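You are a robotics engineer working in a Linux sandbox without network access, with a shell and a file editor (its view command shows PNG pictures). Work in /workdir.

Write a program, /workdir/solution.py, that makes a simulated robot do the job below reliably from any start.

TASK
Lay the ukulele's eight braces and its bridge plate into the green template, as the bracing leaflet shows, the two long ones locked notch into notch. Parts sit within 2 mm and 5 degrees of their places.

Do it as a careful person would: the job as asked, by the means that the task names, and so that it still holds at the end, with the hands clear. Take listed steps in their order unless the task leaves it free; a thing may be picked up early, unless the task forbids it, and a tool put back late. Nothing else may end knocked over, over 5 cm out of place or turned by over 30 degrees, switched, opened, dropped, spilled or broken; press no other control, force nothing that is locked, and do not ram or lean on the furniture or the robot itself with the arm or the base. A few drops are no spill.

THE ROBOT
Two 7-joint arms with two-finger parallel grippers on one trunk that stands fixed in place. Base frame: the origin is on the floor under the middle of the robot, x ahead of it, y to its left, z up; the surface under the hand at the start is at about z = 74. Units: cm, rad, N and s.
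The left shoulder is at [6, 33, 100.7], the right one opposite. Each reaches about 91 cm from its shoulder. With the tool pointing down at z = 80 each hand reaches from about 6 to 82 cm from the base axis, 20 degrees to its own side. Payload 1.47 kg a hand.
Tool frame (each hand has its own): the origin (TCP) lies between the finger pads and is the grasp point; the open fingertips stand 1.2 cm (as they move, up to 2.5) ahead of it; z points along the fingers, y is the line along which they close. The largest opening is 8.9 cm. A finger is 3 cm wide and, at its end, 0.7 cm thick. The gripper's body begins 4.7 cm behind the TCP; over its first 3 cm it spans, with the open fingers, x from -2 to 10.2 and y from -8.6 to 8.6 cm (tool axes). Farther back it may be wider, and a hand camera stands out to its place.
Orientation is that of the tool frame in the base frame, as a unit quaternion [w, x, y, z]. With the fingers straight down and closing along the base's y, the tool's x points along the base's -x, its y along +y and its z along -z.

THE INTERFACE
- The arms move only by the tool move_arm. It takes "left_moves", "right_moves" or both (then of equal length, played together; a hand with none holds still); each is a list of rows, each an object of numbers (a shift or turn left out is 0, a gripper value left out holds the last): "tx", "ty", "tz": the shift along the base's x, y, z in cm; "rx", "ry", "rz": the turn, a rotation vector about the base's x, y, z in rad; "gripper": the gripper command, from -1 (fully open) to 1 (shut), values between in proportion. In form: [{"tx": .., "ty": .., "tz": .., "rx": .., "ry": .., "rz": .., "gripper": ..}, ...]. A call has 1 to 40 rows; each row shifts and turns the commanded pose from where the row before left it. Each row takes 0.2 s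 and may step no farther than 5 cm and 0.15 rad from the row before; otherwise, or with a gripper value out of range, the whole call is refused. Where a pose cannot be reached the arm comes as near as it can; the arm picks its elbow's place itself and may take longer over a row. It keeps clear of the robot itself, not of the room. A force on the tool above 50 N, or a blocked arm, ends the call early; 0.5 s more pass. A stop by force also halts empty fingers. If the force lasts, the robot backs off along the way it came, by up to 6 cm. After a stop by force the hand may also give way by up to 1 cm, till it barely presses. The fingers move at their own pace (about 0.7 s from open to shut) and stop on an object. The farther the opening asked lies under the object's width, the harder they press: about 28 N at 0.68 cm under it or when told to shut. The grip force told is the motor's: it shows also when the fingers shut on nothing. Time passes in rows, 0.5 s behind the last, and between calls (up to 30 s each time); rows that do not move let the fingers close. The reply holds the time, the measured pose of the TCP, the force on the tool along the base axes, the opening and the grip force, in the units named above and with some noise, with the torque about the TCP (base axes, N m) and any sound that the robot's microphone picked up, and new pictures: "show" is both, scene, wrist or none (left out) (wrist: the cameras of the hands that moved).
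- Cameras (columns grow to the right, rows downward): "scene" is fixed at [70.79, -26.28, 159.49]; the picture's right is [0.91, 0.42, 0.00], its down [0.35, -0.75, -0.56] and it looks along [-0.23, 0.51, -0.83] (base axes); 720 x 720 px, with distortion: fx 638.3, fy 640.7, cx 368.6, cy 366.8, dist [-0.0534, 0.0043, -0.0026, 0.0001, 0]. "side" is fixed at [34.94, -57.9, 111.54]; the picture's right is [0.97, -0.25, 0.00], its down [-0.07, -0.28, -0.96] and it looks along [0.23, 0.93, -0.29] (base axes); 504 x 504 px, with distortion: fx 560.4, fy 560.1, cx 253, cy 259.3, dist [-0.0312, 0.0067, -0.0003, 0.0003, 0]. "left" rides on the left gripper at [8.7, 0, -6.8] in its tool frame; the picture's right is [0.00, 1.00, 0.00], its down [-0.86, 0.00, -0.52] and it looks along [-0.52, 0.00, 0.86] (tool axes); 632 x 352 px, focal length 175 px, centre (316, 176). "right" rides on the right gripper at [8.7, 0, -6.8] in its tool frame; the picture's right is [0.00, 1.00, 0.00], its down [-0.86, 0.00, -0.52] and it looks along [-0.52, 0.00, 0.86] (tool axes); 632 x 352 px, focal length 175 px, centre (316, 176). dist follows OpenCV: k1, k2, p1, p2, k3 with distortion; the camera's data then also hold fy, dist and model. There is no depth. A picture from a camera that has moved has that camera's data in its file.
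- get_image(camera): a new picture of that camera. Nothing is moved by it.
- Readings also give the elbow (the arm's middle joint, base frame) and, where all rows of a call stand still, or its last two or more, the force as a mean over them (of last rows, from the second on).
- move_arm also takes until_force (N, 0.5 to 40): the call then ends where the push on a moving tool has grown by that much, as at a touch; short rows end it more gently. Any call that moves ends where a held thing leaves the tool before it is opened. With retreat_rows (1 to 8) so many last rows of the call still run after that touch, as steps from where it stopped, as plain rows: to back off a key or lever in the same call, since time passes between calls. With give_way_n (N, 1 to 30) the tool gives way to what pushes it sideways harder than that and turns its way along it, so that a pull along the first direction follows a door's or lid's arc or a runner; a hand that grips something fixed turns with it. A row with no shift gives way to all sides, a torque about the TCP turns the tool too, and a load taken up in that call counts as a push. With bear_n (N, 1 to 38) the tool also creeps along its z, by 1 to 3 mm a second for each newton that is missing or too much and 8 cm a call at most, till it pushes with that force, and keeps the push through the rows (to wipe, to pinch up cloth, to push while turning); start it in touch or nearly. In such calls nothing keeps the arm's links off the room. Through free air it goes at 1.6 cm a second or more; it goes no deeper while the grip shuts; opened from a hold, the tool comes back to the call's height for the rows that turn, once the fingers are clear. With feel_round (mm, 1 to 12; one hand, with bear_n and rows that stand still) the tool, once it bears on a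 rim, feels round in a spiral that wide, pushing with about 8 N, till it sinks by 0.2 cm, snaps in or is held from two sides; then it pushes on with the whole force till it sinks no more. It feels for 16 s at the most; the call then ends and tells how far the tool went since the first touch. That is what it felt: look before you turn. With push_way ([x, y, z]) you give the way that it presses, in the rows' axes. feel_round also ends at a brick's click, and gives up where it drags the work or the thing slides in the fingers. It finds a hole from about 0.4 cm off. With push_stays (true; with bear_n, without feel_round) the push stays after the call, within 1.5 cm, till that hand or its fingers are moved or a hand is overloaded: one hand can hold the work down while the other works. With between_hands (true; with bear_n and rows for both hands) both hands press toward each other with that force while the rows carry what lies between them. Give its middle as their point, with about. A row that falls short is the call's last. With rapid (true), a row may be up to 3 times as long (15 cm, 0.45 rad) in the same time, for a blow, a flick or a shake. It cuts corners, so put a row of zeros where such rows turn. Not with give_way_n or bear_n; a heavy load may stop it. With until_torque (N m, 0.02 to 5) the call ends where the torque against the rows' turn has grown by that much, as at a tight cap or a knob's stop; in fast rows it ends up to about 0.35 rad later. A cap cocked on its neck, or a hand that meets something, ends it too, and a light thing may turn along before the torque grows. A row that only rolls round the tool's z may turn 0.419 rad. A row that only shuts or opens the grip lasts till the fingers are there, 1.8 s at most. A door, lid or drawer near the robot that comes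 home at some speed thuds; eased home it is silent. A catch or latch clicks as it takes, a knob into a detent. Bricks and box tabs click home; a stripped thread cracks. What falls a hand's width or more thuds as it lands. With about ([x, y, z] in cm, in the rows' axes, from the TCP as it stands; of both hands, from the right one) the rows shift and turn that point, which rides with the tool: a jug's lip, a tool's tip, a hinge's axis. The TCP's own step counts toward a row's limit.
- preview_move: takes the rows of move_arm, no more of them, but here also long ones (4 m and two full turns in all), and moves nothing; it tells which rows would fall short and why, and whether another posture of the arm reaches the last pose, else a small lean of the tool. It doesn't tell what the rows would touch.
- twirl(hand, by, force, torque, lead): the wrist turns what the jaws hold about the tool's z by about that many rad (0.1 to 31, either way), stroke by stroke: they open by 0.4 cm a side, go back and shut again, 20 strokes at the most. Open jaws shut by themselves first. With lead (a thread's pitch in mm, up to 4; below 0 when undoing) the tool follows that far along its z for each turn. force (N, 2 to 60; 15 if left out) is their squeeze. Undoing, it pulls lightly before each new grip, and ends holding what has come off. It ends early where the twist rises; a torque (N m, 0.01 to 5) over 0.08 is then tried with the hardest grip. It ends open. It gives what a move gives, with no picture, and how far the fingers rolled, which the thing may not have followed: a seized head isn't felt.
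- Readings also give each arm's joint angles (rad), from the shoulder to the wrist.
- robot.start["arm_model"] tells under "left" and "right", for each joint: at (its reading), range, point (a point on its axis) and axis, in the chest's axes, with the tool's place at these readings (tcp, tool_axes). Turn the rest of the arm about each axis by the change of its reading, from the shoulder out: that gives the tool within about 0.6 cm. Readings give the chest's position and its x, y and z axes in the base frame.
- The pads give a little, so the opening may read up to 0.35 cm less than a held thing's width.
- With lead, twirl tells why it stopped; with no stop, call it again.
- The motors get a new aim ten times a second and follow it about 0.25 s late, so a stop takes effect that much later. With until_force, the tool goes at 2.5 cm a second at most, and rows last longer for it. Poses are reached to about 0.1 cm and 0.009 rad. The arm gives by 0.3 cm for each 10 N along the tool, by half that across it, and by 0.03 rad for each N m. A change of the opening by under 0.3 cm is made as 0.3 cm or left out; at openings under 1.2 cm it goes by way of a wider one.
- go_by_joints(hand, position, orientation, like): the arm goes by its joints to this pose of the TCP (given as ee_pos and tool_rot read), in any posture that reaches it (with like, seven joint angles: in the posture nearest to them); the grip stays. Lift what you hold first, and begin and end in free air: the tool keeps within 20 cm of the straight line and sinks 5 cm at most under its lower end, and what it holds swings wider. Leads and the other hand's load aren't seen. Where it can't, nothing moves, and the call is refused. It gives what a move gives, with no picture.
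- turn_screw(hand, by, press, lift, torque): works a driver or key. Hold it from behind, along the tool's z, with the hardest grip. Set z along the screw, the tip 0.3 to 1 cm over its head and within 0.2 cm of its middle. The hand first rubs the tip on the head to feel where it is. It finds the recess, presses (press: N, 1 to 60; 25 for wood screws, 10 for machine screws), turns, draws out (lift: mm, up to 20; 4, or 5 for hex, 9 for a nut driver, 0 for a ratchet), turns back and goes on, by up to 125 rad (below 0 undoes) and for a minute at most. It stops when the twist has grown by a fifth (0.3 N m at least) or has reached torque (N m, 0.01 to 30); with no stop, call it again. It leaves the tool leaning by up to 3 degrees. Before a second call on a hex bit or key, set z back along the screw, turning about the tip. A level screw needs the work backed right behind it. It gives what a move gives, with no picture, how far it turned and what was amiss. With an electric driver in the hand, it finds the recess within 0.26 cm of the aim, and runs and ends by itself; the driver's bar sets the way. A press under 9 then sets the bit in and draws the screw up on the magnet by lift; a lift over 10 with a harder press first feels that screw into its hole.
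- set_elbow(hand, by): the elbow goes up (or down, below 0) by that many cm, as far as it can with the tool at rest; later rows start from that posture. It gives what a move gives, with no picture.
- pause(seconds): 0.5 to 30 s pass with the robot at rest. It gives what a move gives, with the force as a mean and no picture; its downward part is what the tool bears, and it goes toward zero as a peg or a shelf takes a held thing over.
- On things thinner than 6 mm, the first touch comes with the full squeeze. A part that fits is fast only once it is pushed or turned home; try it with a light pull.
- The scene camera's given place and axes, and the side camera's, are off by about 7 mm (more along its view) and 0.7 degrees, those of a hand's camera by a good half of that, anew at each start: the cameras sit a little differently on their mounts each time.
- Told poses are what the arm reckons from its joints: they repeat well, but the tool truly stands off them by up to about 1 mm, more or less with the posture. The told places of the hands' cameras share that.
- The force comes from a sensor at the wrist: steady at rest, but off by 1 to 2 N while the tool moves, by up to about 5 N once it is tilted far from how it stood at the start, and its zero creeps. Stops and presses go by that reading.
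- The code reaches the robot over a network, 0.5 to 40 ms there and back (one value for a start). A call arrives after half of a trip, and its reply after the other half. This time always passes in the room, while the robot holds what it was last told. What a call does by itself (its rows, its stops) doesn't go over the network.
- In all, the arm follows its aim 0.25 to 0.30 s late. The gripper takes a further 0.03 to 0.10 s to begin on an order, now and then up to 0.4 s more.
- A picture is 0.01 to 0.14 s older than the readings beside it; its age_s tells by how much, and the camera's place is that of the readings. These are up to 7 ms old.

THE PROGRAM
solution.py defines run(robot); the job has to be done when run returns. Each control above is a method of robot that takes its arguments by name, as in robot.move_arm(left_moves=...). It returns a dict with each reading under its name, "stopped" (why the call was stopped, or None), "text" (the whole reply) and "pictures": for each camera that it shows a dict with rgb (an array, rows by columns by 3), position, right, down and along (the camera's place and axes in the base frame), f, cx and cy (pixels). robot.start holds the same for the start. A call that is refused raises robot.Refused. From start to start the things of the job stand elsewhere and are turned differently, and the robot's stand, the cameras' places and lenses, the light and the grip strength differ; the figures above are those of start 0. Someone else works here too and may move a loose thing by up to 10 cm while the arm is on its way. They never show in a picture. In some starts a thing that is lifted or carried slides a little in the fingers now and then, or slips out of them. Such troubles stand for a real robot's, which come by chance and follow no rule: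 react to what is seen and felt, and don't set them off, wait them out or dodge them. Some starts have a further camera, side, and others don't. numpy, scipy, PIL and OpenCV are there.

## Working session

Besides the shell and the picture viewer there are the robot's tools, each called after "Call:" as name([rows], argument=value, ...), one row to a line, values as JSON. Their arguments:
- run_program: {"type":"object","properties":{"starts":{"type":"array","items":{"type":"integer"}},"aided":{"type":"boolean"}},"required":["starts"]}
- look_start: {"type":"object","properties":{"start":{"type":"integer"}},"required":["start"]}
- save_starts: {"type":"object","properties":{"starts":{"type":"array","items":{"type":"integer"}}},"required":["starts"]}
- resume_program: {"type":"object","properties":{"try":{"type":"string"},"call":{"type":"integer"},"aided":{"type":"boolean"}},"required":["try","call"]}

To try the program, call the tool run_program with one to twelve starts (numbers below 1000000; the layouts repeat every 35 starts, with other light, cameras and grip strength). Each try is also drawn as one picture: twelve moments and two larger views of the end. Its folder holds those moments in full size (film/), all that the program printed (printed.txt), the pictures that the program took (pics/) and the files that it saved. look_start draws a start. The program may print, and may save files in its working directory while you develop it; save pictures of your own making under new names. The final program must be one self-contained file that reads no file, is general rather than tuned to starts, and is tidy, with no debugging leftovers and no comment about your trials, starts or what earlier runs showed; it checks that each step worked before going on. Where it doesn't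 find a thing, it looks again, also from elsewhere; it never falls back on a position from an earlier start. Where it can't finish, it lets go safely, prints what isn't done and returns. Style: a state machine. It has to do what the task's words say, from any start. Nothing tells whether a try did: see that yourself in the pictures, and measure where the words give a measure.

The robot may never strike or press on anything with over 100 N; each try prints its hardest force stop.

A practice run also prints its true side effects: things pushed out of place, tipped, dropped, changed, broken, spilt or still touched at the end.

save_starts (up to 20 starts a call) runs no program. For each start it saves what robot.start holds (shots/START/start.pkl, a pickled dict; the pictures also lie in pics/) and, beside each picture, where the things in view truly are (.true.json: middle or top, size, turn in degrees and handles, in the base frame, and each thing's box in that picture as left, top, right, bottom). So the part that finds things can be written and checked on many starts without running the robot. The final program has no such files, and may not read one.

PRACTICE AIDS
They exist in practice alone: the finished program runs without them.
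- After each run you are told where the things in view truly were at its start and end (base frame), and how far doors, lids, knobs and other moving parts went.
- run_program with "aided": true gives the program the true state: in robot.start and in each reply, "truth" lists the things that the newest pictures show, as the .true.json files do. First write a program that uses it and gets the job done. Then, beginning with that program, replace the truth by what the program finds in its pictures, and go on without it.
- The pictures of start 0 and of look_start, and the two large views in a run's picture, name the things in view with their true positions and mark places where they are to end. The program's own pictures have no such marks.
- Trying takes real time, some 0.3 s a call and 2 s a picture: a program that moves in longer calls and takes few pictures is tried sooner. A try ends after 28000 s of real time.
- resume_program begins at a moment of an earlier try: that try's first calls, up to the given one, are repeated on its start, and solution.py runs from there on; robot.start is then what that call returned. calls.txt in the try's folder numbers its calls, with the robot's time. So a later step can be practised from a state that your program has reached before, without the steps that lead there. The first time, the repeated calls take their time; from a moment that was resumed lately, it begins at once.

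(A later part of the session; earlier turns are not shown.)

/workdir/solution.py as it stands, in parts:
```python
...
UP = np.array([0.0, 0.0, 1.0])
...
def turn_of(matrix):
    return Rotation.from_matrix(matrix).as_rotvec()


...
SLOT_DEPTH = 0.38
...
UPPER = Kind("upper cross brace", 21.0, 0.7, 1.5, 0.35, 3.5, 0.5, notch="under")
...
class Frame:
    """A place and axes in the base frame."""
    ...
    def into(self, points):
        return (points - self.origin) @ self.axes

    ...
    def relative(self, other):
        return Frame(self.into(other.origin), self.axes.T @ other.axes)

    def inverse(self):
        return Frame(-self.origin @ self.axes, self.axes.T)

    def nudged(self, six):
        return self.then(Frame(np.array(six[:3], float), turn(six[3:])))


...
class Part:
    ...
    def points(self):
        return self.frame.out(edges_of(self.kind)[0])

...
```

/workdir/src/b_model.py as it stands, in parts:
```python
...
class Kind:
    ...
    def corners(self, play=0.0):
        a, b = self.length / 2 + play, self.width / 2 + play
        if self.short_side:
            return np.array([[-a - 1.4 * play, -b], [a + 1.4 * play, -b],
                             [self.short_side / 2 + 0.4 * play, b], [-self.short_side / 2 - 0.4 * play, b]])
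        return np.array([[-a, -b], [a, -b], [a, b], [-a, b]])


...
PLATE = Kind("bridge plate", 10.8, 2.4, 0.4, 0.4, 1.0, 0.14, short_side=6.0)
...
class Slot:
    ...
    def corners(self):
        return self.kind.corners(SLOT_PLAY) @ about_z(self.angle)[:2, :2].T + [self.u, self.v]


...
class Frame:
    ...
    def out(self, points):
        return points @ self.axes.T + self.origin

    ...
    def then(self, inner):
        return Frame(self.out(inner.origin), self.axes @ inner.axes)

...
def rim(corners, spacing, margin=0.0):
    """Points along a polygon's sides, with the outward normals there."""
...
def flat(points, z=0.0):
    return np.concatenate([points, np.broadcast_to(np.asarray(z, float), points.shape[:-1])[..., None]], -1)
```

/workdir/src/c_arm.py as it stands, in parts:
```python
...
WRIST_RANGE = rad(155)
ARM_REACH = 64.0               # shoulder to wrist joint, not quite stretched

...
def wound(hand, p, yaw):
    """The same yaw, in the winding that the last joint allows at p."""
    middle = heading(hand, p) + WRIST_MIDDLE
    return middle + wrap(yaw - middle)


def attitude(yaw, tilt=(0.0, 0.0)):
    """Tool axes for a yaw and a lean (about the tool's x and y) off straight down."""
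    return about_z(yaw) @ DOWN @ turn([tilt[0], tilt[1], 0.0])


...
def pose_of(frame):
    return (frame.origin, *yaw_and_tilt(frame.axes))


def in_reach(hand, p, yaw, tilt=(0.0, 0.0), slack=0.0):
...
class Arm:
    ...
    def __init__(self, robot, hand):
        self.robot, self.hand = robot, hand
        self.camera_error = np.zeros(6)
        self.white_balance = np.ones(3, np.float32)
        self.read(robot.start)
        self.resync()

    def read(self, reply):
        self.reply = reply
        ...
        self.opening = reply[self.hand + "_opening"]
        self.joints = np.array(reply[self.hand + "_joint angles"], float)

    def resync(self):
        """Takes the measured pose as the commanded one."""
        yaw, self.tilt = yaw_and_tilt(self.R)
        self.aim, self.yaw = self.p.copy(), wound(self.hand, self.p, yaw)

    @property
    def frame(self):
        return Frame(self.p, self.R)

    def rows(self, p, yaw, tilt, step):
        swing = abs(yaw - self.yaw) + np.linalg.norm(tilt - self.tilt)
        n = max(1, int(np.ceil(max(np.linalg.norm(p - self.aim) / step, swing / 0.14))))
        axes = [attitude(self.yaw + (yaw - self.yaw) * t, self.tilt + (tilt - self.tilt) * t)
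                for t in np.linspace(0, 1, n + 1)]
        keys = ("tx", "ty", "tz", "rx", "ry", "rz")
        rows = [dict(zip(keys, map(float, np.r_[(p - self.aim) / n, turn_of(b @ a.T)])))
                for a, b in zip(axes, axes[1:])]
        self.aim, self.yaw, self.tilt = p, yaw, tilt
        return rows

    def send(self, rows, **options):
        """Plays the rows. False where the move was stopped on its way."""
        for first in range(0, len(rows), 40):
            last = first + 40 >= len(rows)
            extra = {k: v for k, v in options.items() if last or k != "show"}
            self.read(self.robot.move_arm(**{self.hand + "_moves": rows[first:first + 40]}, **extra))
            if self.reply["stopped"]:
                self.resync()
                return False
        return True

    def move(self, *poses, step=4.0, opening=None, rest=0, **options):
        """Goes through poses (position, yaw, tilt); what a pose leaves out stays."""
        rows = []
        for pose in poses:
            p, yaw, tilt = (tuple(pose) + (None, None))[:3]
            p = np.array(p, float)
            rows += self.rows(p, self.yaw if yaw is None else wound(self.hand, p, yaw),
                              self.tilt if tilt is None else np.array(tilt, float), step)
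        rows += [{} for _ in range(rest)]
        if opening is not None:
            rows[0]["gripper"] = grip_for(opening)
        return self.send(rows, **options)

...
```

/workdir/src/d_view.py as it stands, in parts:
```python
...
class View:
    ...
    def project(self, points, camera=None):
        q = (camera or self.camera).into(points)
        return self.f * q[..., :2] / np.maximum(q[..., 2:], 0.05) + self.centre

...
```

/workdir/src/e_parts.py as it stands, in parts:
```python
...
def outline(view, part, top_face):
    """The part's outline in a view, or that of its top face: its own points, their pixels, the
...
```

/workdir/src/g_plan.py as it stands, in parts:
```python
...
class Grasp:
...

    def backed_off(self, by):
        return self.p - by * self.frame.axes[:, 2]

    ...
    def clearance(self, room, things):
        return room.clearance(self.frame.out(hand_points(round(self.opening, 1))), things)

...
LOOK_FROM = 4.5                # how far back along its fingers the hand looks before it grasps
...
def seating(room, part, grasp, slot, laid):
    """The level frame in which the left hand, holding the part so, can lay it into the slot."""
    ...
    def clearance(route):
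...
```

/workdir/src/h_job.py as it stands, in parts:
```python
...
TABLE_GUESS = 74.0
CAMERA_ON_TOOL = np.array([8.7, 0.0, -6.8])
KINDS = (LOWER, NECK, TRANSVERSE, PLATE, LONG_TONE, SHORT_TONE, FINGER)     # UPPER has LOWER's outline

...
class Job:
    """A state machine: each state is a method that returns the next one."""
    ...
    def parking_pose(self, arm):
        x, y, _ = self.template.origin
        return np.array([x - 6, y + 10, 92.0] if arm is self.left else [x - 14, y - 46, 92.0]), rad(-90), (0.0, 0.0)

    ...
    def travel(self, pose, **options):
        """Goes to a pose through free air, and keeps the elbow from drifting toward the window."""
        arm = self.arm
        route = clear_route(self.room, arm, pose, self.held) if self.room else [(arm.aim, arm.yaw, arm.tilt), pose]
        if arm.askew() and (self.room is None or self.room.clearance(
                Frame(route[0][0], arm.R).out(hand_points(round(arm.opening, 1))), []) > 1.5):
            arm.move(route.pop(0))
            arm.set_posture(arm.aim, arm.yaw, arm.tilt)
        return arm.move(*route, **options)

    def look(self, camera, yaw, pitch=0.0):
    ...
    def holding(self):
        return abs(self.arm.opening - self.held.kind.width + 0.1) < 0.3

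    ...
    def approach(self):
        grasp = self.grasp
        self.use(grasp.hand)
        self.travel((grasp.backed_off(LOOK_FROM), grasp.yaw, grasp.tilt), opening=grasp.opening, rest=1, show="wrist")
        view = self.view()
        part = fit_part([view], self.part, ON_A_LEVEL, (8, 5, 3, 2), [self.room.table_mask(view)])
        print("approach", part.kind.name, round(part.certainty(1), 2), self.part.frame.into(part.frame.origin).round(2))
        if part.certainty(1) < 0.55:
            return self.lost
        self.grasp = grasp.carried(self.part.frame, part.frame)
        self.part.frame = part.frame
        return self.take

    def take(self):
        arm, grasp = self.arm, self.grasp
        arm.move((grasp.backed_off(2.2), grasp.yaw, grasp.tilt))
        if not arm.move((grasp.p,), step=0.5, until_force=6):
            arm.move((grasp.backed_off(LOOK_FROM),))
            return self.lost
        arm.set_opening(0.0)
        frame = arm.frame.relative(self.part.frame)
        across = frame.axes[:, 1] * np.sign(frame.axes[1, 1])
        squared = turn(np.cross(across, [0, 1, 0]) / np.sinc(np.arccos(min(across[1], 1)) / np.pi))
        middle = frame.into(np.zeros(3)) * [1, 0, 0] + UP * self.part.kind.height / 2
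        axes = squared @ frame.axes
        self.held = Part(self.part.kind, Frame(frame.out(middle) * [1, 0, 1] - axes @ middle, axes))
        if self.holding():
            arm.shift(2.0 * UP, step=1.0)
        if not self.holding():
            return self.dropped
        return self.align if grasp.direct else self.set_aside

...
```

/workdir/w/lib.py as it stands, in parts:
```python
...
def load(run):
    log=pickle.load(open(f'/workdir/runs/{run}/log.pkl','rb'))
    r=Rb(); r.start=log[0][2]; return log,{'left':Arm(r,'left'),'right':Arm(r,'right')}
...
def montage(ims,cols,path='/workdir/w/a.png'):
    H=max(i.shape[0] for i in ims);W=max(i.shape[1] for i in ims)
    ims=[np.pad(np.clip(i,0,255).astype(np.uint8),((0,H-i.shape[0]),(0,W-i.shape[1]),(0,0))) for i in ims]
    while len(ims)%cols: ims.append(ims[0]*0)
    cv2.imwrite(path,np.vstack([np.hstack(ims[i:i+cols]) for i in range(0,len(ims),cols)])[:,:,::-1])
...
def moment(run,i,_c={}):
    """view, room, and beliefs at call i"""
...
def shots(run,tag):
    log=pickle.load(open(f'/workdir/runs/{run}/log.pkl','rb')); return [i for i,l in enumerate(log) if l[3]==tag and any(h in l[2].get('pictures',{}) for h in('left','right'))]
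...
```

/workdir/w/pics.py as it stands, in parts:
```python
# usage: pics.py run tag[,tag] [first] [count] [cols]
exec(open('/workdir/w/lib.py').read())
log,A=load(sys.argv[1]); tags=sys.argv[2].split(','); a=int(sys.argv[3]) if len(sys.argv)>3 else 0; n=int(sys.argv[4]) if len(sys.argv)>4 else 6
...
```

Call:
run_program(starts=[0,1], aided=true)

```text
start 0: the program ran to its end; ended at 348 s after 169 calls; force stops 0; side effects: none; picture: runs/011_start0/film.png
truly, at the start (base frame, cm): lower cross brace middle [50.7, 55.6, 74.7], turned 7.0 degrees; upper cross brace middle [69.0, 45.0, 74.7], turned -3.0 degrees; transverse bar middle [60.4, 49.0, 74.8], turned 0.0 degrees; neck brace middle [40.0, 49.5, 74.4], turned -17.0 degrees; long tone bar middle [55.4, -1.1, 74.6], turned -124.0 degrees; short tone bar middle [38.3, 18.7, 74.6], turned 118.0 degrees; finger brace middle [62.7, -5.4, 74.5], turned 99.0 degrees; finger brace middle [63.7, 1.9, 74.5], turned 72.0 degrees; bridge plate middle [68.6, -4.2, 75.0], turned 2.0 degrees; white plug middle [52.0, -18.4, 74.5], turned 90.0 degrees; white plug middle [52.0, -22.6, 74.5], turned 90.0 degrees; plate rest middle [68.6, -4.2, 74.4], turned -88.0 degrees; white lead middle [62.0, -20.4, 74.2]; yellow plug middle [48.9, -31.9, 74.5], turned 0.0 degrees; yellow plug middle [53.1, -31.9, 74.5], turned 0.0 degrees
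truly, at the end (base frame, cm): lower cross brace middle [63.4, 24.3, 76.6], turned -45.0 degrees; upper cross brace middle [60.6, 24.3, 76.6], turned -135.0 degrees; transverse bar middle [62.0, 36.7, 76.6], turned 0.0 degrees; neck brace middle [61.9, 39.4, 76.2], turned 0.0 degrees; long tone bar middle [55.4, -1.1, 74.6], turned -124.0 degrees; short tone bar middle [38.3, 18.7, 74.6], turned 118.0 degrees; finger brace middle [62.7, -5.4, 74.5], turned 99.0 degrees; finger brace middle [63.7, 1.9, 74.5], turned 72.0 degrees; bridge plate middle [55.4, 10.8, 76.5], turned -70.0 degrees; white plug middle [52.0, -18.4, 74.5], turned 90.0 degrees; white plug middle [52.0, -22.6, 74.5], turned 90.0 degrees; yellow plug middle [48.9, -31.9, 74.5], turned 0.0 degrees; yellow plug middle [53.1, -31.9, 74.5], turned 0.0 degrees; white lead middle [62.0, -20.4, 74.2]; yellow lead middle [51.1, -41.0, 74.2]; plate rest middle [69.0, -4.1, 74.4], turned -88.0 degrees
.03  0.  ]
align lower cross brace 0.47 [ 0.14 -0.11 -0.03] [ 0.     0.001 -0.007] 637 [-0.01  0.   -0.01] [-0.001  0.     0.001]
  insert [0.07 0.03 0.02] [ 0.004 -0.003 -0.003] [0.2 0.1 1.3] [0.05, 0.08, -0.07]
notch -0.01 -0.89 0.87
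approach upper cross brace 1.0 [-0.09  0.08  0.  ]
align upper cross brace 1.0 [ 0.27 -0.02  0.  ] [ 0.     0.01  -0.005] 564 [-0.02 -0.02 -0.04] [-0.001  0.001  0.001]
  insert [-0.03  0.04 -0.74] [-0.004 -0.003 -0.001] [-0.3  0.   1.5] [0.02, -0.02, -0.01]
  felt [0.02 0.03 0.02] [ 0.005 -0.005 -0.001] [-0.94 -0.13  6.65] [0.04, -0.01, -0.01] time: 109.0 left_ee_pos: [60.33, 24.1, 79.3] left_tool_rot: [-0.005, -0.383, 0.924, -0.005] left_ft_force: [0.2, -0.3, 1.3] left_mean force: [-0.94, -0.13, 6.65] left_ft_torque: [0.04, -0.01, -0.01] left_opening: 0.69 left_grasp_force: 28.2 left_join
approach neck brace 1.0 [0.08 0.06 0.  ]
align neck brace 0.59 [0.09 0.06 0.1 ] [-0.    -0.024 -0.004] 118 [-0.05  0.03 -0.01] [ 0.    -0.     0.002]
  insert [-0.01  0.01 -0.23] [ 0.002 -0.    -0.003] [-0.6  0.   0.8] [0.0, 0.02, 0.0]
  felt [-0.13 -0.   -0.14] [-0.006 -0.026  0.017] [0.63 0.03 8.18] [0.0, 0.04, 0.2] time: 140.2 left_ee_pos: [61.83, 39.41, 78.81] left_tool_rot: [0.003, 1.0, -0.009, -0.001] left_ft_force: [-0.2, -0.8, 0.7] left_mean force: [0.63, 0.03, 8.18] left_ft_torque: [0.0, 0.04, 0.2] left_opening: 1.4 left_grasp_force: 28.7 left_joint angle
approach transverse bar 1.0 [0.01 0.05 0.  ]
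align transverse bar 0.97 [-0.    0.01  0.04] [ 0.    -0.007 -0.007] 131 [-0.05  0.03 -0.01] [-0.    -0.001  0.002]
  insert [ 0.   -0.01 -0.21] [0.    0.002 0.01 ] [0.1 0.  0.3] [0.01, -0.01, 0.0]
  felt [-0.02 -0.1   0.03] [-0.024 -0.002  0.02 ] [-0.53 -1.48  7.87] [-0.14, 0.04, 0.57] time: 172.6 left_ee_pos: [61.94, 36.77, 78.8] left_tool_rot: [0.012, 1.0, -0.009, 0.003] left_ft_force: [-7.7, -7.7, 10.7] left_mean force: [-0.53, -1.48, 7.87] left_ft_torque: [-0.14, 0.04, 0.57] left_opening: 0.92 left_grasp_force: 27.6 left_joint 
approach bridge plate 0.81 [-0.15  0.11 -0.  ]
dropped 0.0 None
approach bridge plate 0.86 [ 0.    0.13 -0.  ]
set aside [-0.06  0.14 -0.01]
approach bridge plate 0.0 [-0.05 -0.05  0.  ]
approach bridge plate 0.83 [-0.07 -0.03 -0.  ]
STOP 111 align stopped in row 12 (left hand): the held thing left the tool; the commanded pose is now the measured one
dropped 0.0 stopped in row 12 (left hand): the held thing left the tool; the commanded pose is now the measured one
Not done: could not find the bridge plate

start 1: the program ran to its end; ended at 495 s after 226 calls; force stops 0; side effects: none; picture: runs/011_start1/film.png
truly, at the start (base frame, cm): lower cross brace middle [66.9, 58.4, 74.7], turned 2.0 degrees; upper cross brace middle [60.4, 55.1, 74.7], turned 3.0 degrees; transverse bar middle [56.6, 51.8, 74.8], turned -3.0 degrees; neck brace middle [61.5, 47.5, 74.4], turned -9.0 degrees; long tone bar middle [74.4, -10.1, 74.6], turned 85.0 degrees; short tone bar middle [36.6, 5.1, 74.6], turned -138.0 degrees; finger brace middle [36.3, 17.3, 74.5], turned 21.0 degrees; finger brace middle [47.0, -8.8, 74.5], turned 41.0 degrees; bridge plate middle [57.3, -6.6, 75.0], turned -1.0 degrees; plate rest middle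 [57.3, -6.6, 74.4], turned -91.0 degrees; white plug middle [52.0, -18.4, 74.5], turned 90.0 degrees; white plug middle [52.0, -22.6, 74.5], turned 90.0 degrees; white lead middle [62.0, -20.4, 74.2]
truly, at the end (base frame, cm): lower cross brace middle [63.4, 24.3, 76.6], turned -45.0 degrees; upper cross brace middle [60.6, 24.3, 76.6], turned -135.0 degrees; transverse bar middle [60.9, 35.8, 77.1], turned 0.0 degrees; neck brace middle [61.9, 39.4, 76.2], turned 0.0 degrees; long tone bar middle [61.9, 14.9, 76.9], turned 166.0 degrees; short tone bar middle [61.6, 11.3, 76.7], turned -14.0 degrees; finger brace middle [69.4, 21.9, 76.4], turned -135.0 degrees; finger brace middle [47.0, -8.8, 74.5], turned 41.0 degrees; bridge plate middle [61.3, 19.1, 76.3], turned -92.0 degrees; yellow plug middle [48.9, -31.9, 74.5], turned 0.0 degrees; white plug middle [52.0, -22.6, 74.5], turned 90.0 degrees; yellow plug middle [53.1, -31.9, 74.5], turned 0.0 degrees; white plug middle [52.0, -18.4, 74.5], turned 90.0 degrees; yellow lead middle [51.1, -41.0, 74.2]; white lead middle [62.0, -20.4, 74.2]; plate rest middle [57.2, -6.6, 74.4], turned -92.0 degrees
oint ang
approach long tone bar 1.0 [ 0.19 -0.02 -0.  ]
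set aside [0.09 0.11 0.02]
approach long tone bar 1.0 [-0.11 -0.12  0.  ]
align long tone bar 1.0 [-0.05 -0.07  0.04] [ 0.    -0.007  0.002] 109 [-0.01 -0.02  0.  ] [ 0.001 -0.    -0.002]
  insert [-0.03 -0.01 -0.41] [ 0.001  0.001 -0.005] [-0.4  0.2  0.3] [-0.04, -0.06, 0.0]
  felt [ 0.24 -0.22 -0.38] [-0.002  0.006 -0.009] [-0.32  0.35  7.56] [0.05, 0.16, 0.05] time: 288.0 left_ee_pos: [62.0, 14.81, 78.77] left_tool_rot: [0.001, 0.993, -0.118, 0.003] left_ft_force: [-1.1, 0.7, 6.8] left_mean force: [-0.32, 0.35, 7.56] left_ft_torque: [0.05, 0.16, 0.05] left_opening: 0.6 left_grasp_force: 27.9 left_joint ang
approach short tone bar 0.98 [-0.09 -0.1  -0.  ]
align short tone bar 1.0 [-0.26 -0.02  0.07] [-0.    -0.023  0.003] 28 [-0.05 -0.08 -0.  ] [ 0.     0.    -0.001]
  insert [ 0.07  0.   -0.33] [ 0.003  0.001 -0.003] [-0.1  0.2  0.2] [-0.02, -0.05, 0.01]
  felt [ 0.39 -0.07 -0.3 ] [-0.004 -0.     0.005] [-0.52  0.16  7.39] [-0.08, 0.01, 0.15] time: 327.0 left_ee_pos: [61.72, 11.25, 78.77] left_tool_rot: [0.003, 0.992, -0.125, 0.01] left_ft_force: [1.1, -2.8, 7.3] left_mean force: [-0.52, 0.16, 7.39] left_ft_torque: [-0.08, 0.01, 0.15] left_opening: 0.6 left_grasp_force: 27.5 left_joint an
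approach finger brace 1.0 [0.1  0.18 0.  ]
set aside [0.03 0.05 0.01]
approach finger brace 1.0 [ 0.02  0.01 -0.  ]
align finger brace 0.1 [-0.07 -0.   -0.01] [-0.  0.  0.] 9 [ 0.02 -0.02 -0.  ] [-0.  0. -0.]
  insert [ 0.07 -0.08 -0.27] [-0.001 -0.005  0.002] [-0.3 -0.4 -0.1] [-0.02, 0.01, 0.01]
  felt [-0.2  -0.1   0.01] [-0.009  0.015  0.004] [-0.15 -0.85  7.55] [-0.04, -0.02, 0.02] time: 390.8 left_ee_pos: [69.23, 21.79, 78.78] left_tool_rot: [0.002, 0.924, 0.382, 0.007] left_ft_force: [0.6, -0.1, 0.2] left_mean force: [-0.15, -0.85, 7.55] left_ft_torque: [-0.04, -0.02, 0.02] left_opening: 0.6 left_grasp_force: 27.2 left_joint 
approach finger brace 1.0 [-0.14 -0.16  0.  ]
dropped 0.0 None
REFUSED lost go_by_joints it found no way there; nothing moved
REFUSED search go_by_joints it found no way there; nothing moved
approach finger brace 1.0 [0.05 0.06 0.  ]
dropped 0.0 None
REFUSED approach go_by_joints it found no way there; nothing moved
approach finger brace 1.0 [ 0.03  0.01 -0.  ]
approach finger brace 1.0 [ 0.03 -0.01 -0.  ]
approach finger brace 1.0 [ 0.04 -0.01 -0.  ]
approach finger brace 1.0 [0.03 0.04 0.  ]
approach finger brace 1.0 [0.05 0.03 0.  ]
Not done: could not keep track of the finger brace
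```

```bash
cd /workdir; cut -c1-150 runs/011_start1/printed.txt | head -28; cat > w/calls.py <<'E'
import pickle,sys,numpy as np
log=pickle.load(open(f'/workdir/runs/{sys.argv[1]}/log.pkl','rb'))
for i in range(int(sys.argv[2]),min(len(log),int(sys.argv[3])+1)):
    n,k,o,t=log[i]; h='right' if ('right_moves' in k or k.get('hand')=='right') else 'left'
    rows=k.get(h+'_moves',[]); d=[round(sum(r.get(a,0) for r in rows),2) for a in('tx','ty','tz')]
    print(i,t,n[:2],h[0],o['time'],d,o[h+'_ee_pos'],'o',o[h+'_opening'],'f',o[h+'_ft_force'],*( [np.round(o[h+'_joint angles'],2).tolist()] if len(sys.argv)>4 else []),(o.get('stopped') or '')[24:70])
E
python3 w/calls.py 011_start0 82 112 | cut -c1-170; python3 w/calls.py 011_start1 178 192 j; python3 - <<'E'
import pickle
log=pickle.load(open('/workdir/runs/011_start1/log.pkl','rb'))
for l in log:
    if 'feel_round' in l[1]: print(l[2]['text'].split('chest axes')[1][80:400].strip(), [k for k in l[2] if 'left' not in k and 'right' not in k][-2:])
E
```

```text
notch 0.0 0.86 0.98
notch 0.83 -0.01 0.93
approach lower cross brace 0.99 [ 0.14 -0.03  0.  ]
align lower cross brace 0.46 [0.   0.07 0.  ] [-0.    -0.001  0.003] 636 [ 0.01  0.02 -0.03] [ 0.001 -0.    -0.001]
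  insert [-0.1  -0.12 -0.38] [-0.002 -0.003  0.006] [-0.1 -0.1  0.6] [0.02, -0.02, -0.01]
  felt [-0.08  0.05  0.04] [ 0.004  0.006 -0.   ] [-0.97 -0.6   7.68] [0.04, -0.04, -0.05] time: 94.0 left_ee_pos: [63.35, 24.3, 79.28] left_tool_rot:
approach upper cross brace 1.0 [ 0.16 -0.    0.  ]
align upper cross brace 1.0 [-0.08 -0.    0.02] [-0.     0.013  0.002] 546 [-0.01  0.03 -0.05] [-0.001 -0.     0.   ]
  insert [-0.05  0.04 -0.29] [ 0.003 -0.001 -0.002] [ 0.  -0.7 -0.1] [-0.01, -0.06, -0.05]
  felt [-0.03 -0.02  0.07] [-0.009  0.005  0.015] [-0.94 -0.05  7.51] [0.01, 0.14, 0.47] time: 131.4 left_ee_pos: [60.26, 23.93, 78.81] left_tool_rot:
approach neck brace 1.0 [0.07 0.01 0.  ]
align neck brace 0.79 [ 0.01 -0.02  0.13] [ 0.    -0.032 -0.   ] 82 [ 0.06  0.04 -0.03] [0. 0. 0.]
  insert [ 0.02  0.01 -0.29] [ 0.008  0.002 -0.001] [-0.1  0.1  0.5] [-0.03, 0.04, 0.0]
  felt [-0.21  0.   -0.25] [-0.004  0.002 -0.017] [ 0.17 -0.91  7.16] [0.1, 0.11, -0.51] time: 169.6 left_ee_pos: [61.86, 39.41, 78.84] left_tool_rot:
approach transverse bar 0.99 [ 0.01 -0.02  0.  ]
align transverse bar 0.78 [-0.1  -0.06  0.33] [ 0.    -0.01   0.004] 86 [ 0.06  0.04 -0.02] [ 0.    -0.     0.001]
  insert [-0.46  0.21 -0.77] [-0.01  -0.008 -0.012] [-0.5  0.1  0.7] [0.0, -0.04, 0.0]
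  felt [-1.08  0.84 -0.73] [-0.01  -0.004  0.002] [-1.16 -0.73  7.34] [-0.13, 0.12, 0.08] time: 191.6 left_ee_pos: [60.49, 35.83, 78.77] left_tool_rot
approach bridge plate 0.68 [-0.17 -0.15 -0.  ]
align bridge plate 0.55 [-0.34  0.07 -0.12] [-0.    -0.021  0.003] 199 [-0.02 -0.04 -0.01] [ 0.001 -0.001 -0.   ]
  insert [-0.41 -0.25 -0.35] [ 0.005  0.003 -0.002] [-0.2 -0.1  0.5] [-0.04, -0.06, 0.0]
  felt [-0.92  0.87 -0.32] [-0.002  0.007  0.052] [-1.68  0.06  7.47] [-0.16, -0.2, 0.04] time: 219.0 left_ee_pos: [61.73, 18.96, 78.84] left_tool_rot
approach long tone bar 1.0 [ 0.19 -0.02 -0.  ]
set aside [0.09 0.11 0.02]
approach long tone bar 1.0 [-0.11 -0.12  0.  ]
align long tone bar 1.0 [-0.05 -0.07  0.04] [ 0.    -0.007  0.002] 109 [-0.01 -0.02  0.  ] [ 0.001 -0.    -0.002]
  insert [-0.03 -0.01 -0.41] [ 0.001  0.001 -0.005] [-0.4  0.2  0.3] [-0.04, -0.06, 0.0]
  felt [ 0.24 -0.22 -0.38] [-0.002  0.006 -0.009] [-0.32  0.35  7.56] [0.05, 0.16, 0.05] time: 288.0 left_ee_pos: [62.0, 14.81, 78.77] left_tool_rot: 
82 approach mo l 179.0 [-6.03, -1.11, 8.7] [55.94, 36.27, 91.52] o 1.63 f [0.1, 0.0, 0.6] 
83 approach mo r 185.2 [20.74, 15.84, -10.08] [68.57, -4.42, 81.89] o 3.4 f [0.0, 0.2, 0.3] 
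84 take mo r 186.7 [-0.1, -0.15, -2.3] [68.49, -4.48, 79.69] o 3.4 f [0.0, 0.3, 0.1] 
85 take mo r 189.0 [0.0, 0.0, -2.2] [68.4, -4.63, 77.34] o 3.4 f [0.0, -0.1, 0.3] 
86 take mo r 190.4 [0, 0, 0] [68.54, -4.53, 77.6] o 0.0 f [-0.1, 0.2, 4.1] 
87 dropped mo r 191.7 [0, 0, 0] [68.5, -4.55, 77.6] o 3.4 f [-0.5, 0.2, 4.1] 
88 dropped mo r 192.7 [0.0, 0.0, 4.5] [68.44, -4.62, 81.84] o 3.4 f [0.1, 0.1, 0.3] 
89 lost mo r 194.0 [0, 0, 0] [68.46, -4.61, 81.88] o 0.0 f [0.2, 0.1, 0.3] 
90 lost mo r 196.4 [-4.35, 7.53, 8.31] [64.08, 2.91, 90.17] o 0.0 f [-0.1, 0.0, 0.3] 
91 approach mo r 198.9 [6.38, -7.36, -8.31] [70.5, -4.46, 81.84] o 3.4 f [-0.1, 0.0, 0.2] 
92 take mo r 199.8 [-0.13, -0.0, -2.3] [70.33, -4.4, 79.58] o 3.4 f [0.1, 0.1, 0.2] 
93 take mo r 201.3 [0.0, 0.0, -2.2] [70.33, -4.39, 77.38] o 3.4 f [0.0, 0.2, 0.6] 
94 take mo r 202.5 [0, 0, 0] [70.34, -4.39, 77.39] o 2.39 f [0.2, 0.2, 0.5] 
95 take mo r 203.4 [0.0, 0.0, 2.0] [70.33, -4.42, 79.35] o 2.39 f [0.3, 0.3, 0.0] 
96 set_aside mo r 206.6 [-25.74, 1.34, -1.93] [44.65, -2.95, 77.54] o 2.39 f [0.1, 0.2, -0.1] 
97 set_aside mo r 209.0 [0.0, 0.0, -1.7] [44.65, -2.99, 76.58] o 2.39 f [0.4, 0.3, 0.8] hand): the force on the tool changed by as muc
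98 set_aside mo r 210.9 [0, 0, 0] [44.61, -3.12, 76.61] o 3.61 f [0.2, 0.5, 0.4] 
99 set_aside mo r 211.8 [0.03, 0.0, 4.5] [44.57, -3.09, 81.02] o 3.61 f [0.0, 0.3, 0.1] 
100 approach mo r 217.8 [3.23, -17.35, 10.92] [47.8, -20.35, 92.0] o 3.61 f [0.1, 0.3, 0.1] 
101 approach mo l 218.6 [0.0, 0.0, 0.0] [55.97, 36.26, 91.52] o 1.63 f [0.1, -0.1, 0.4] 
102 approach go l 219.5 [0, 0, 0] [55.92, 35.69, 91.98] o 1.63 f [-0.2, -0.1, 0.2] 
103 approach mo l 222.7 [-11.21, -38.91, -10.88] [44.68, -3.24, 81.15] o 3.63 f [0.1, 0.0, 0.3] 
104 lost mo l 224.1 [0, 0, 0] [44.7, -3.23, 81.17] o 0.0 f [-0.1, -0.3, 0.3] 
105 lost mo l 226.2 [0.0, -8.7, 8.33] [45.6, -10.13, 89.65] o 0.0 f [-4.4, 33.5, 6.4] 
106 approach mo l 228.7 [-5.22, 7.65, -8.33] [39.43, -4.31, 81.23] o 3.61 f [-0.1, -0.1, 0.4] 
107 take mo l 229.4 [0.03, -0.07, -2.3] [39.5, -4.44, 78.88] o 3.61 f [0.1, -0.1, 0.4] 
108 take mo l 231.0 [0.0, 0.0, -2.2] [39.5, -4.43, 76.67] o 3.61 f [0.2, -0.2, 0.5] 
109 take mo l 232.1 [0, 0, 0] [39.5, -4.43, 76.68] o 2.39 f [0.2, -0.3, 0.7] 
110 take mo l 233.1 [0.0, 0.0, 2.0] [39.44, -4.39, 78.64] o 2.39 f [-0.1, -0.1, 0.2] 
111 align mo l 235.9 [22.24, 21.01, 2.34] [57.96, 13.03, 80.96] o 0.0 f [0.1, -0.5, 0.8] hand): the held thing left the tool; the comma
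112 dropped mo l 237.3 [0, 0, 0] [57.95, 13.05, 80.97] o 3.4 f [0.2, 0.0, 0.5] 
178 search go l 420.2 [0, 0, 0] [61.98, 45.95, 89.5] o 0.0 f [-0.2, 0.4, 0.1] [0.09, 0.4, -0.23, 1.78, -0.32, 0.95, 1.64] 
179 search mo l 422.4 [-17.92, -10.86, -0.02] [44.1, 35.05, 89.46] o 0.0 f [0.1, 0.2, -0.2] [0.22, -0.18, -0.14, 2.46, -0.37, 0.92, 1.88] 
180 search mo l 425.0 [0.0, -26.0, 0.0] [44.12, 9.01, 89.48] o 0.0 f [-0.1, 0.2, -0.1] [0.48, 0.14, 0.18, 2.07, -0.25, 1.11, 2.37] 
181 search mo l 429.8 [15.86, 3.78, 1.45] [59.96, 12.85, 90.98] o 0.0 f [0.5, 0.4, -0.8] [0.04, 0.23, 0.3, 2.04, 0.16, 0.57, -0.59] 
182 approach mo l 430.7 [0.0, 0.0, 0.0] [59.95, 12.85, 90.98] o 0.0 f [0.8, 0.4, -0.6] [0.04, 0.23, 0.3, 2.04, 0.16, 0.57, -0.59] 
183 approach go l 432.3 [0, 0, 0] [59.97, 12.92, 90.97] o 0.0 f [0.4, 0.3, -0.7] [0.78, 0.26, -0.48, 2.02, 0.48, 0.63, -0.81] 
184 approach mo l 435.7 [-12.94, -21.8, -9.48] [48.47, -6.47, 83.04] o 1.8 f [0.6, 0.6, -0.3] [0.9, 0.52, -0.19, 1.75, 0.18, 0.88, -1.62] 
185 take mo l 436.5 [0.0, 0.08, -2.3] [48.45, -6.45, 83.05] o 1.8 f [0.0, 0.7, -0.2] [0.9, 0.52, -0.19, 1.75, 0.18, 0.88, -1.62] 
186 take mo l 437.3 [0.0, 0.0, -2.2] [48.46, -6.44, 83.05] o 1.8 f [0.1, 0.5, -0.4] [0.9, 0.52, -0.19, 1.75, 0.18, 0.88, -1.62] 
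187 take mo l 438.4 [0, 0, 0] [48.46, -6.44, 83.05] o 0.0 f [0.2, 0.6, -0.4] [0.9, 0.52, -0.19, 1.75, 0.18, 0.87, -1.62] 
188 dropped mo l 439.6 [0, 0, 0] [48.46, -6.44, 83.05] o 1.6 f [0.1, 0.5, -0.3] [0.9, 0.52, -0.19, 1.76, 0.18, 0.87, -1.62] 
189 dropped mo l 440.6 [0.0, 0.0, 4.5] [48.53, -6.25, 87.48] o 1.6 f [0.5, 3.5, -2.7] [0.89, 0.45, -0.19, 1.72, 0.16, 0.97, -1.61] 
190 lost mo l 441.8 [0, 0, 0] [48.54, -6.3, 87.52] o 0.0 f [0.3, 3.6, -2.4] [0.89, 0.45, -0.19, 1.72, 0.16, 0.97, -1.61] 
191 lost mo l 444.0 [6.15, 6.15, 8.25] [54.62, -0.25, 95.82] o 0.0 f [0.6, 0.3, -0.6] [0.8, 0.42, -0.27, 1.53, 0.16, 1.21, -1.68] 
192 approach mo l 444.8 [0.0, 0.0, 0.0] [54.6, -0.26, 95.82] o 0.0 f [0.4, 0.3, -0.6] [0.8, 0.42, -0.27, 1.53, 0.16, 1.21, -1.68] 
d): it sank and bears again, or is held from two sides; the commanded pose is now the measured one ['truth', 'pictures']
 ['truth', 'pictures']
 ['truth', 'pictures']
 ['truth', 'pictures']
 ['truth', 'pictures']
 ['truth', 'pictures']
 ['truth', 'pictures']
d): it sank and bears again, or is held from two sides; the commanded pose is now the measured one ['truth', 'pictures']
```

```bash
cd /workdir; cat > w/al.py <<'E'
exec(open('/workdir/w/lib.py').read())
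run=sys.argv[1]; ims=[]
for i in shots(run,sys.argv[2] if len(sys.argv)>2 else 'align'):
    m=moment(run,i); n=moment(run,i+1); v=m.view
    p0=replace(m.held,frame=v.tool.then(m.held.frame)); p1=replace(m.held,frame=v.tool.then(n.held.frame))
    im=cv2.resize(np.clip(v.rgb*1.2*(.6+.4*v.clear[...,None]),0,255).astype(np.uint8),None,fx=2,fy=2,interpolation=cv2.INTER_CUBIC)
    for q in outline(v,p1,p1.kind is not PLATE)[1][::2]: cv2.circle(im,tuple(((q+.5)*2).astype(int)),0,(255,0,0),-1)
    for q in v.project(n.seat.out(flat(rim(m.slot.kind.corners(.05),.3)[0],.38))): cv2.circle(im,tuple(((q+.5)*2).astype(int)),0,(0,0,255),-1)
    ims.append(im[:500,480:790])
montage(ims[:8],4)
E
python3 w/al.py 011_start1
```

```text
(no output)
```

View /workdir/w/a.png

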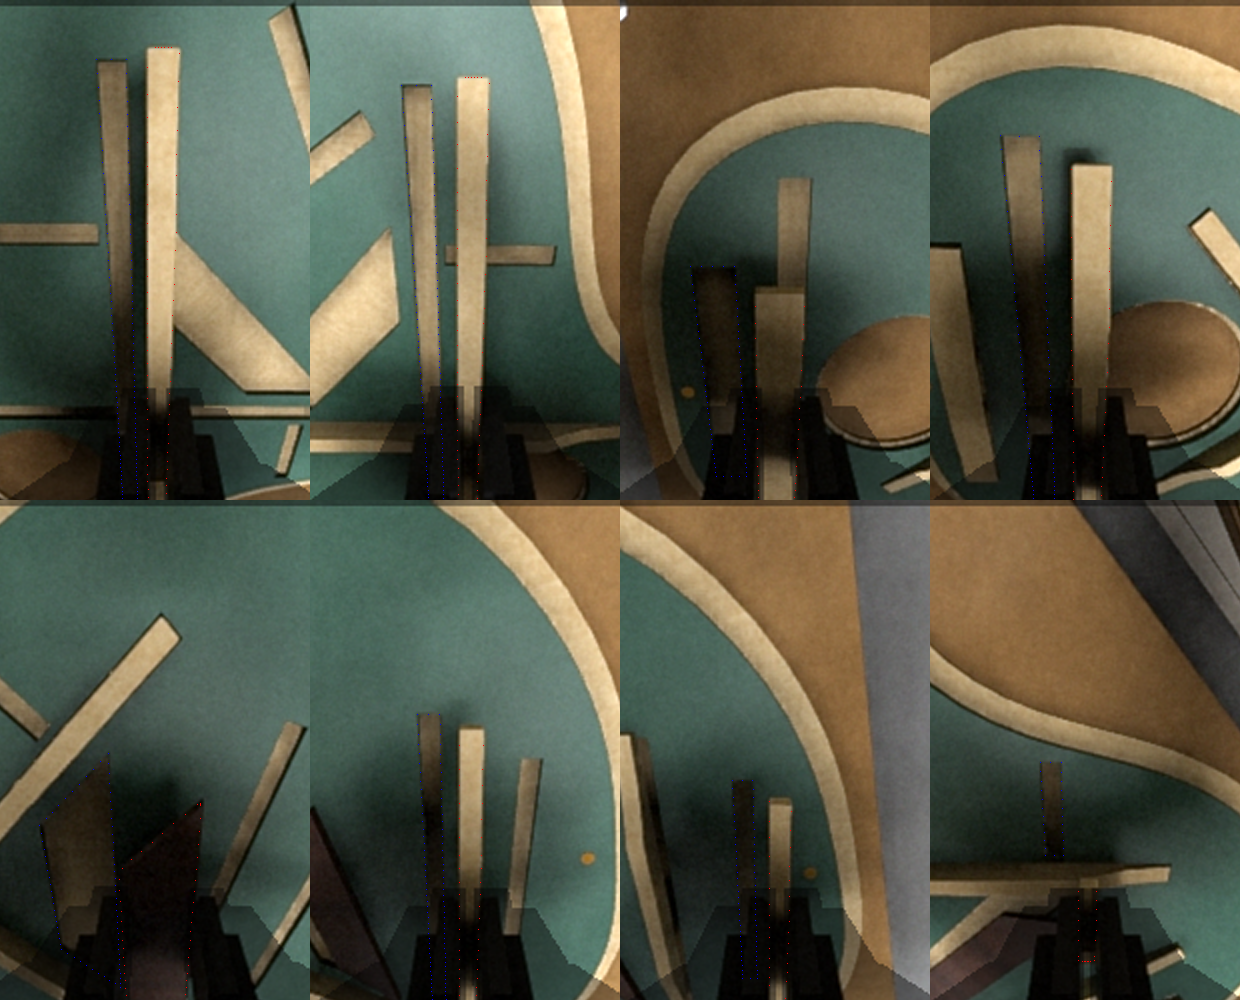

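```bash
cd /workdir; python3 w/calls.py 011_start1 1 230 | grep -E " insert | align " | cut -c1-150 | sed -n 1,24p; python3 - <<'E'
import pickle
log=pickle.load(open('/workdir/runs/011_start1/log.pkl','rb'))
for l in log:
    if 'feel_round' in l[1]: print(l[2]['stopped'], '|', l[2]['text'][-200:].split('\n')[-1][:200])
print([l[2]['stopped'] for l in log if 'until_force' in l[1] and l[2]['stopped']][3])
E
```

```text
40 align mo l 80.6 [-4.54, -35.04, 2.21] [62.42, 23.39, 81.68] o 0.68 f [-0.3, 0.0, -0.1] 
41 insert mo l 82.1 [1.0, 1.04, -1.62] [63.45, 24.44, 80.11] o 0.68 f [-0.1, -0.2, 0.4] 
42 insert mo l 84.1 [0.0, 0.0, -1.1] [63.46, 24.43, 79.7] o 0.68 f [-0.1, -0.1, 0.6] and): the force on the tool changed by as much
43 insert mo l 94.0 [0, 0, 0] [63.35, 24.3, 79.28] o 0.72 f [0.3, -0.4, 0.8] and): it sank and bears again, or is held from
51 align mo l 108.8 [-1.75, -30.1, 2.25] [59.15, 25.01, 81.28] o 0.68 f [-0.1, -0.1, -0.3] 
52 insert mo l 110.0 [1.03, -1.05, -0.54] [60.18, 24.0, 80.82] o 0.68 f [0.0, -0.4, -0.2] 
53 insert mo l 114.1 [0.0, 0.0, -2.2] [60.23, 23.99, 79.17] o 0.68 f [0.0, -0.7, -0.1] hand): the force on the tool changed by as muc
54 insert mo l 131.4 [0, 0, 0] [60.26, 23.93, 78.81] o 0.72 f [-3.3, 1.7, 5.7] 
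64 align mo l 145.8 [0.0, 0.0, 2.28] [61.57, 47.39, 81.15] o 1.4 f [-0.1, 0.0, -0.4] 
65 align go l 147.0 [0, 0, 0] [61.54, 47.53, 81.21] o 1.4 f [0.1, -0.3, -0.2] 
66 align mo l 148.6 [0.57, -10.34, -0.08] [62.15, 37.19, 81.04] o 1.4 f [-0.1, 0.1, -0.3] 
67 insert mo l 150.2 [-0.04, 2.22, -1.73] [62.04, 39.45, 79.36] o 1.4 f [-0.2, -0.2, -0.2] 
68 insert mo l 152.5 [0.0, 0.0, -1.1] [62.09, 39.41, 78.89] o 1.4 f [-0.1, 0.1, 0.5] and): the force on the tool changed by as much
69 insert mo l 169.6 [0, 0, 0] [61.86, 39.41, 78.84] o 1.44 f [4.3, 2.9, 7.5] 
77 align mo l 181.3 [5.05, -16.79, 1.73] [61.15, 34.81, 80.04] o 0.88 f [0.0, 0.0, -0.2] 
78 insert mo l 182.8 [-0.09, 1.68, -1.94] [61.11, 36.46, 78.8] o 0.88 f [-5.8, -0.5, 10.9] 
79 insert mo l 184.0 [0.0, 0.0, -1.1] [61.11, 36.46, 78.82] o 0.88 f [-0.5, 0.1, 0.7] and): the force on the tool changed by as much
80 insert mo l 191.6 [0, 0, 0] [60.49, 35.83, 78.77] o 0.88 f [2.2, -2.4, 7.9] 
88 align mo l 206.2 [4.97, 23.25, 1.37] [61.78, 17.0, 80.27] o 2.4 f [-0.1, 0.2, -0.3] 
89 insert mo l 208.0 [0.36, 3.09, -1.48] [62.24, 20.08, 78.86] o 2.4 f [-0.9, 0.1, 1.8] 
90 insert mo l 209.4 [0.0, 0.0, -1.1] [62.24, 20.08, 78.86] o 2.4 f [-0.2, -0.1, 0.5] and): the force on the tool changed by as much
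91 insert mo l 219.0 [0, 0, 0] [61.73, 18.96, 78.84] o 2.4 f [2.4, 1.0, 7.1] 
112 align mo l 263.2 [0.0, 0.0, 1.8] [41.83, -3.43, 80.19] o 0.6 f [-0.3, 0.2, -0.5] 
113 align go l 264.0 [0, 0, 0] [42.22, -3.48, 80.88] o 0.6 f [0.0, 0.2, -0.3] 
stopped in row 3 (left hand): it sank and bears again, or is held from two sides; the commanded pose is now the measured one | stopped in row 3 (left hand): it sank and bears again, or is held from two sides; the commanded pose is now the measured one
None | chest axes: [[1.0, 0.0, 0.0002], [0.0, 1.0, 0.0], [-0.0002, 0.0, 1.0]]
None | chest axes: [[1.0, 0.0, 0.0001], [0.0, 1.0, 0.0], [-0.0001, 0.0, 1.0]]
None | chest axes: [[1.0, 0.0, 0.0001], [0.0, 1.0, 0.0001], [-0.0001, -0.0001, 1.0]]
None | chest axes: [[1.0, 0.0, 0.0001], [0.0, 1.0, 0.0], [-0.0001, 0.0, 1.0]]
None | chest axes: [[1.0, 0.0, 0.0002], [0.0, 1.0, 0.0], [-0.0002, 0.0, 1.0]]
None | chest axes: [[1.0, 0.0, 0.0001], [0.0, 1.0, 0.0001], [-0.0001, -0.0001, 1.0]]
stopped in row 3 (left hand): it sank and bears again, or is held from two sides; the commanded pose is now the measured one | stopped in row 3 (left hand): it sank and bears again, or is held from two sides; the commanded pose is now the measured one
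stopped in row 8 (left hand): the force on the tool changed by as much as was asked; the commanded pose now lies on the row's line, as far along as the tool got
```

```bash
cd /workdir; python3 - <<'E'
p='/workdir/src/c_arm.py'; s=open(p).read()
a=s.index("    def send("); b=s.index("    def move(")
s=s[:a]+'''    def send(self, rows, **options):
        """Plays the rows. False where the move was stopped on its way."""
        for first in range(0, len(rows), 40):
            last = first + 40 >= len(rows)
            extra = {k: v for k, v in options.items() if last or k != "show"}
            self.read(self.robot.move_arm(**{self.hand + "_moves": rows[first:first + 40]}, **extra))
            if self.reply["stopped"]:
                aim = self.aim, self.yaw, self.tilt
                self.resync()
                if "on the row's line" in self.reply["stopped"]:
                    way = np.array([rows[0][key] for key in ("tx", "ty", "tz")])
                    self.aim, self.yaw, self.tilt = aim[0] + way * (way @ (self.p - aim[0])) / (way @ way), *aim[1:]
                return False
        if "bear_n" in options:
            self.aim[2] = self.p[2] - GIVE * options["bear_n"]
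        return True

    def off_aim(self):
        """How far the tool stands from its commanded pose, as the shift of a point 12 cm out."""
        return max(np.linalg.norm(self.p - self.aim), 12 * np.linalg.norm(turn_of(self.R.T @ attitude(self.yaw, self.tilt))))

'''+s[b:]
s=s.replace("ARM_REACH = 64.0 ","GIVE = 0.03                    # cm for each N along the tool\nARM_REACH = 64.0 ")
s=s.replace('''            return
        self.resync()
''','''            return
        self.aim, self.yaw, self.tilt = np.array(p, float), wound(self.hand, p, yaw), np.array(tilt, float)
        if self.off_aim() > 0.3:
            self.resync()
''')
open(p,'w').write(s)

p='/workdir/src/h_job.py'; s=open(p).read()
s=s.replace("[x - 14, y - 46, 92.0]","[42.0, -42.0, 95.0]")
s=s.replace('''        return arm.move(*route, **options)
''','''        arrived = arm.move(*route, **options)
        if arm.off_aim() > 0.2:
            print("off aim", (arm.p - arm.aim).round(2), round(arm.off_aim(), 2))
            arm.resync()
        return arrived
''')
s=s.replace('''        self.travel((grasp.backed_off(LOOK_FROM), grasp.yaw, grasp.tilt), opening=grasp.opening, rest=1, show="wrist")
''','''        self.travel(grasp.lookout(self.room, self.part).pose, opening=grasp.opening, rest=1, show="wrist")
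''')
s=s.replace('''        arm.move((grasp.backed_off(2.2), grasp.yaw, grasp.tilt))
''','''        arm.move((grasp.backed_off(LOOK_FROM), grasp.yaw, grasp.tilt), (grasp.backed_off(2.2),))
''')
open(p,'w').write(s)

p='/workdir/src/g_plan.py'; s=open(p).read()
s=s.replace('''    def backed_off(self, by):''','''    @property
    def pose(self):
        return self.p, self.yaw, self.tilt

    def lookout(self, room, part):
        """A pose short of the grasp, with the camera as nearly over the part's end as there is room for."""
        ahead = self.frame.axes[:, 0] * [1, 1, 0]
        ahead /= np.linalg.norm(ahead)
        p = self.backed_off(LOOK_FROM)
        short = (self.frame.axes @ CAMERA_ON_TOOL + p) @ ahead + 0.5 - (part.points() @ ahead).max()
        for share in (1.0, 0.6, 0.3):
            there = replace(self, p=p - share * max(short, 0.0) * ahead)
            if in_reach(self.hand, *there.pose) and there.clearance(room, []) > min(1.0, self.clearance(room, [])):
                return there
        return replace(self, p=p)

    def backed_off(self, by):''')
open(p,'w').write(s)
p='/workdir/src/h_job.py'; s=open(p).read()
s=s.replace("CAMERA_ON_TOOL = np.array([8.7, 0.0, -6.8])\n","")
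open(p,'w').write(s)
p='/workdir/src/c_arm.py'; s=open(p).read()
s=s.replace("GIVE = 0.03 ","CAMERA_ON_TOOL = np.array([8.7, 0.0, -6.8])\nGIVE = 0.03 ")
open(p,'w').write(s)
E
cat > src/x_ins.py <<'E'
rng=np.random.default_rng(1)
def align(self):
    self.seat = seating(self.room, self.part, self.grasp, self.slot, self.laid.values())
    p,yaw,tilt=pose_of(self.seat.then(self.held.frame.inverse()))
    self.travel((p+2.38*UP,yaw,tilt),rest=1,show='wrist')
    if not self.holding(): return self.dropped
    return self.insert
def insert(self):
    arm,kind=self.arm,self.slot.kind
    L,w=kind.length,kind.width
    def rep(tag):
        q=self.seat.relative(arm.frame.then(self.held.frame)); F=self.seat.axes.T@arm.force; T=self.seat.axes.T@np.array(arm.reply['left_ft_torque'])
        print('   ',tag,*['%.2f'%v for v in q.origin],'r',*['%.3f'%v for v in turn_of(q.axes)],'F',*['%.0f'%v for v in F],'T',*['%.2f'%v for v in T[1:]],arm.opening)
    for trial in range(3):
        err=np.array([rng.uniform(-.15,.15),rng.uniform(-.1,.1),0,0,0,rng.uniform(-.008,.008)])*(trial<2)
        seat=self.seat.nudged(err); print(kind.name,err.round(3)[[0,1,5]])
        def P(x,y,z,roll,pitch): return pose_of(seat.nudged([x,y,z,-roll,pitch,0]).then(self.held.frame.inverse()))
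        phi=min(.2,.15/w); th=min(.1,.45/L); a,b,c=.4,.2,.13
        z0=SLOT_DEPTH+th*L/2-phi*w/2; z1=SLOT_DEPTH-th*L/2
        if kind is UPPER: th=-.025; z0=z1=.75; phi=.15; a=.6
        if kind is PLATE: th=0; a=0; b=.4; z0=SLOT_DEPTH-phi*w/2+.06; z1=.25
        arm.move(P(-a,-b,z0+(1.3 if kind is UPPER else .5),phi,th),step=1.5)
        arm.move(P(-a,-b,z0-.8,phi,th),step=.12,until_force=2.5); rep('A')
        z=self.seat.into(Frame(arm.aim,attitude(arm.yaw,arm.tilt)).then(self.held.frame).origin)[2]
        def go(tag,*steps,n=4,step=.06):
            z=self.seat.into(Frame(arm.aim,attitude(arm.yaw,arm.tilt)).then(self.held.frame).origin)[2]
            arm.move(*[P(x,y,z,r,t) for x,y,r,t in steps],step=step,bear_n=n,push_way=[0,0,-1]); rep(tag)
        go('B',(-a,c,phi,th))
        go('C',(-a,0,phi*(kind is UPPER),th),step=.1)
        if kind is not PLATE: go('D',(c,0,phi*(kind is UPPER),th))
        go('E',(0,0,0,0),n=6)
        if trial<2:
            arm.move(P(0,0,2.38,0,0),step=.5); rep('up')
            if not self.holding(): return self.dropped
    return self.release
Job.align,Job.insert=align,insert
E
cat > build.sh <<'E'
#!/bin/sh
cd /workdir; cat src/[a-c]_*.py src/d_view.py src/[e-k]_*.py src/dev_log.py $1 > solution.py; python3 -c "import solution"
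E
./build.sh src/x_ins.py
```

```text
(no output)
```

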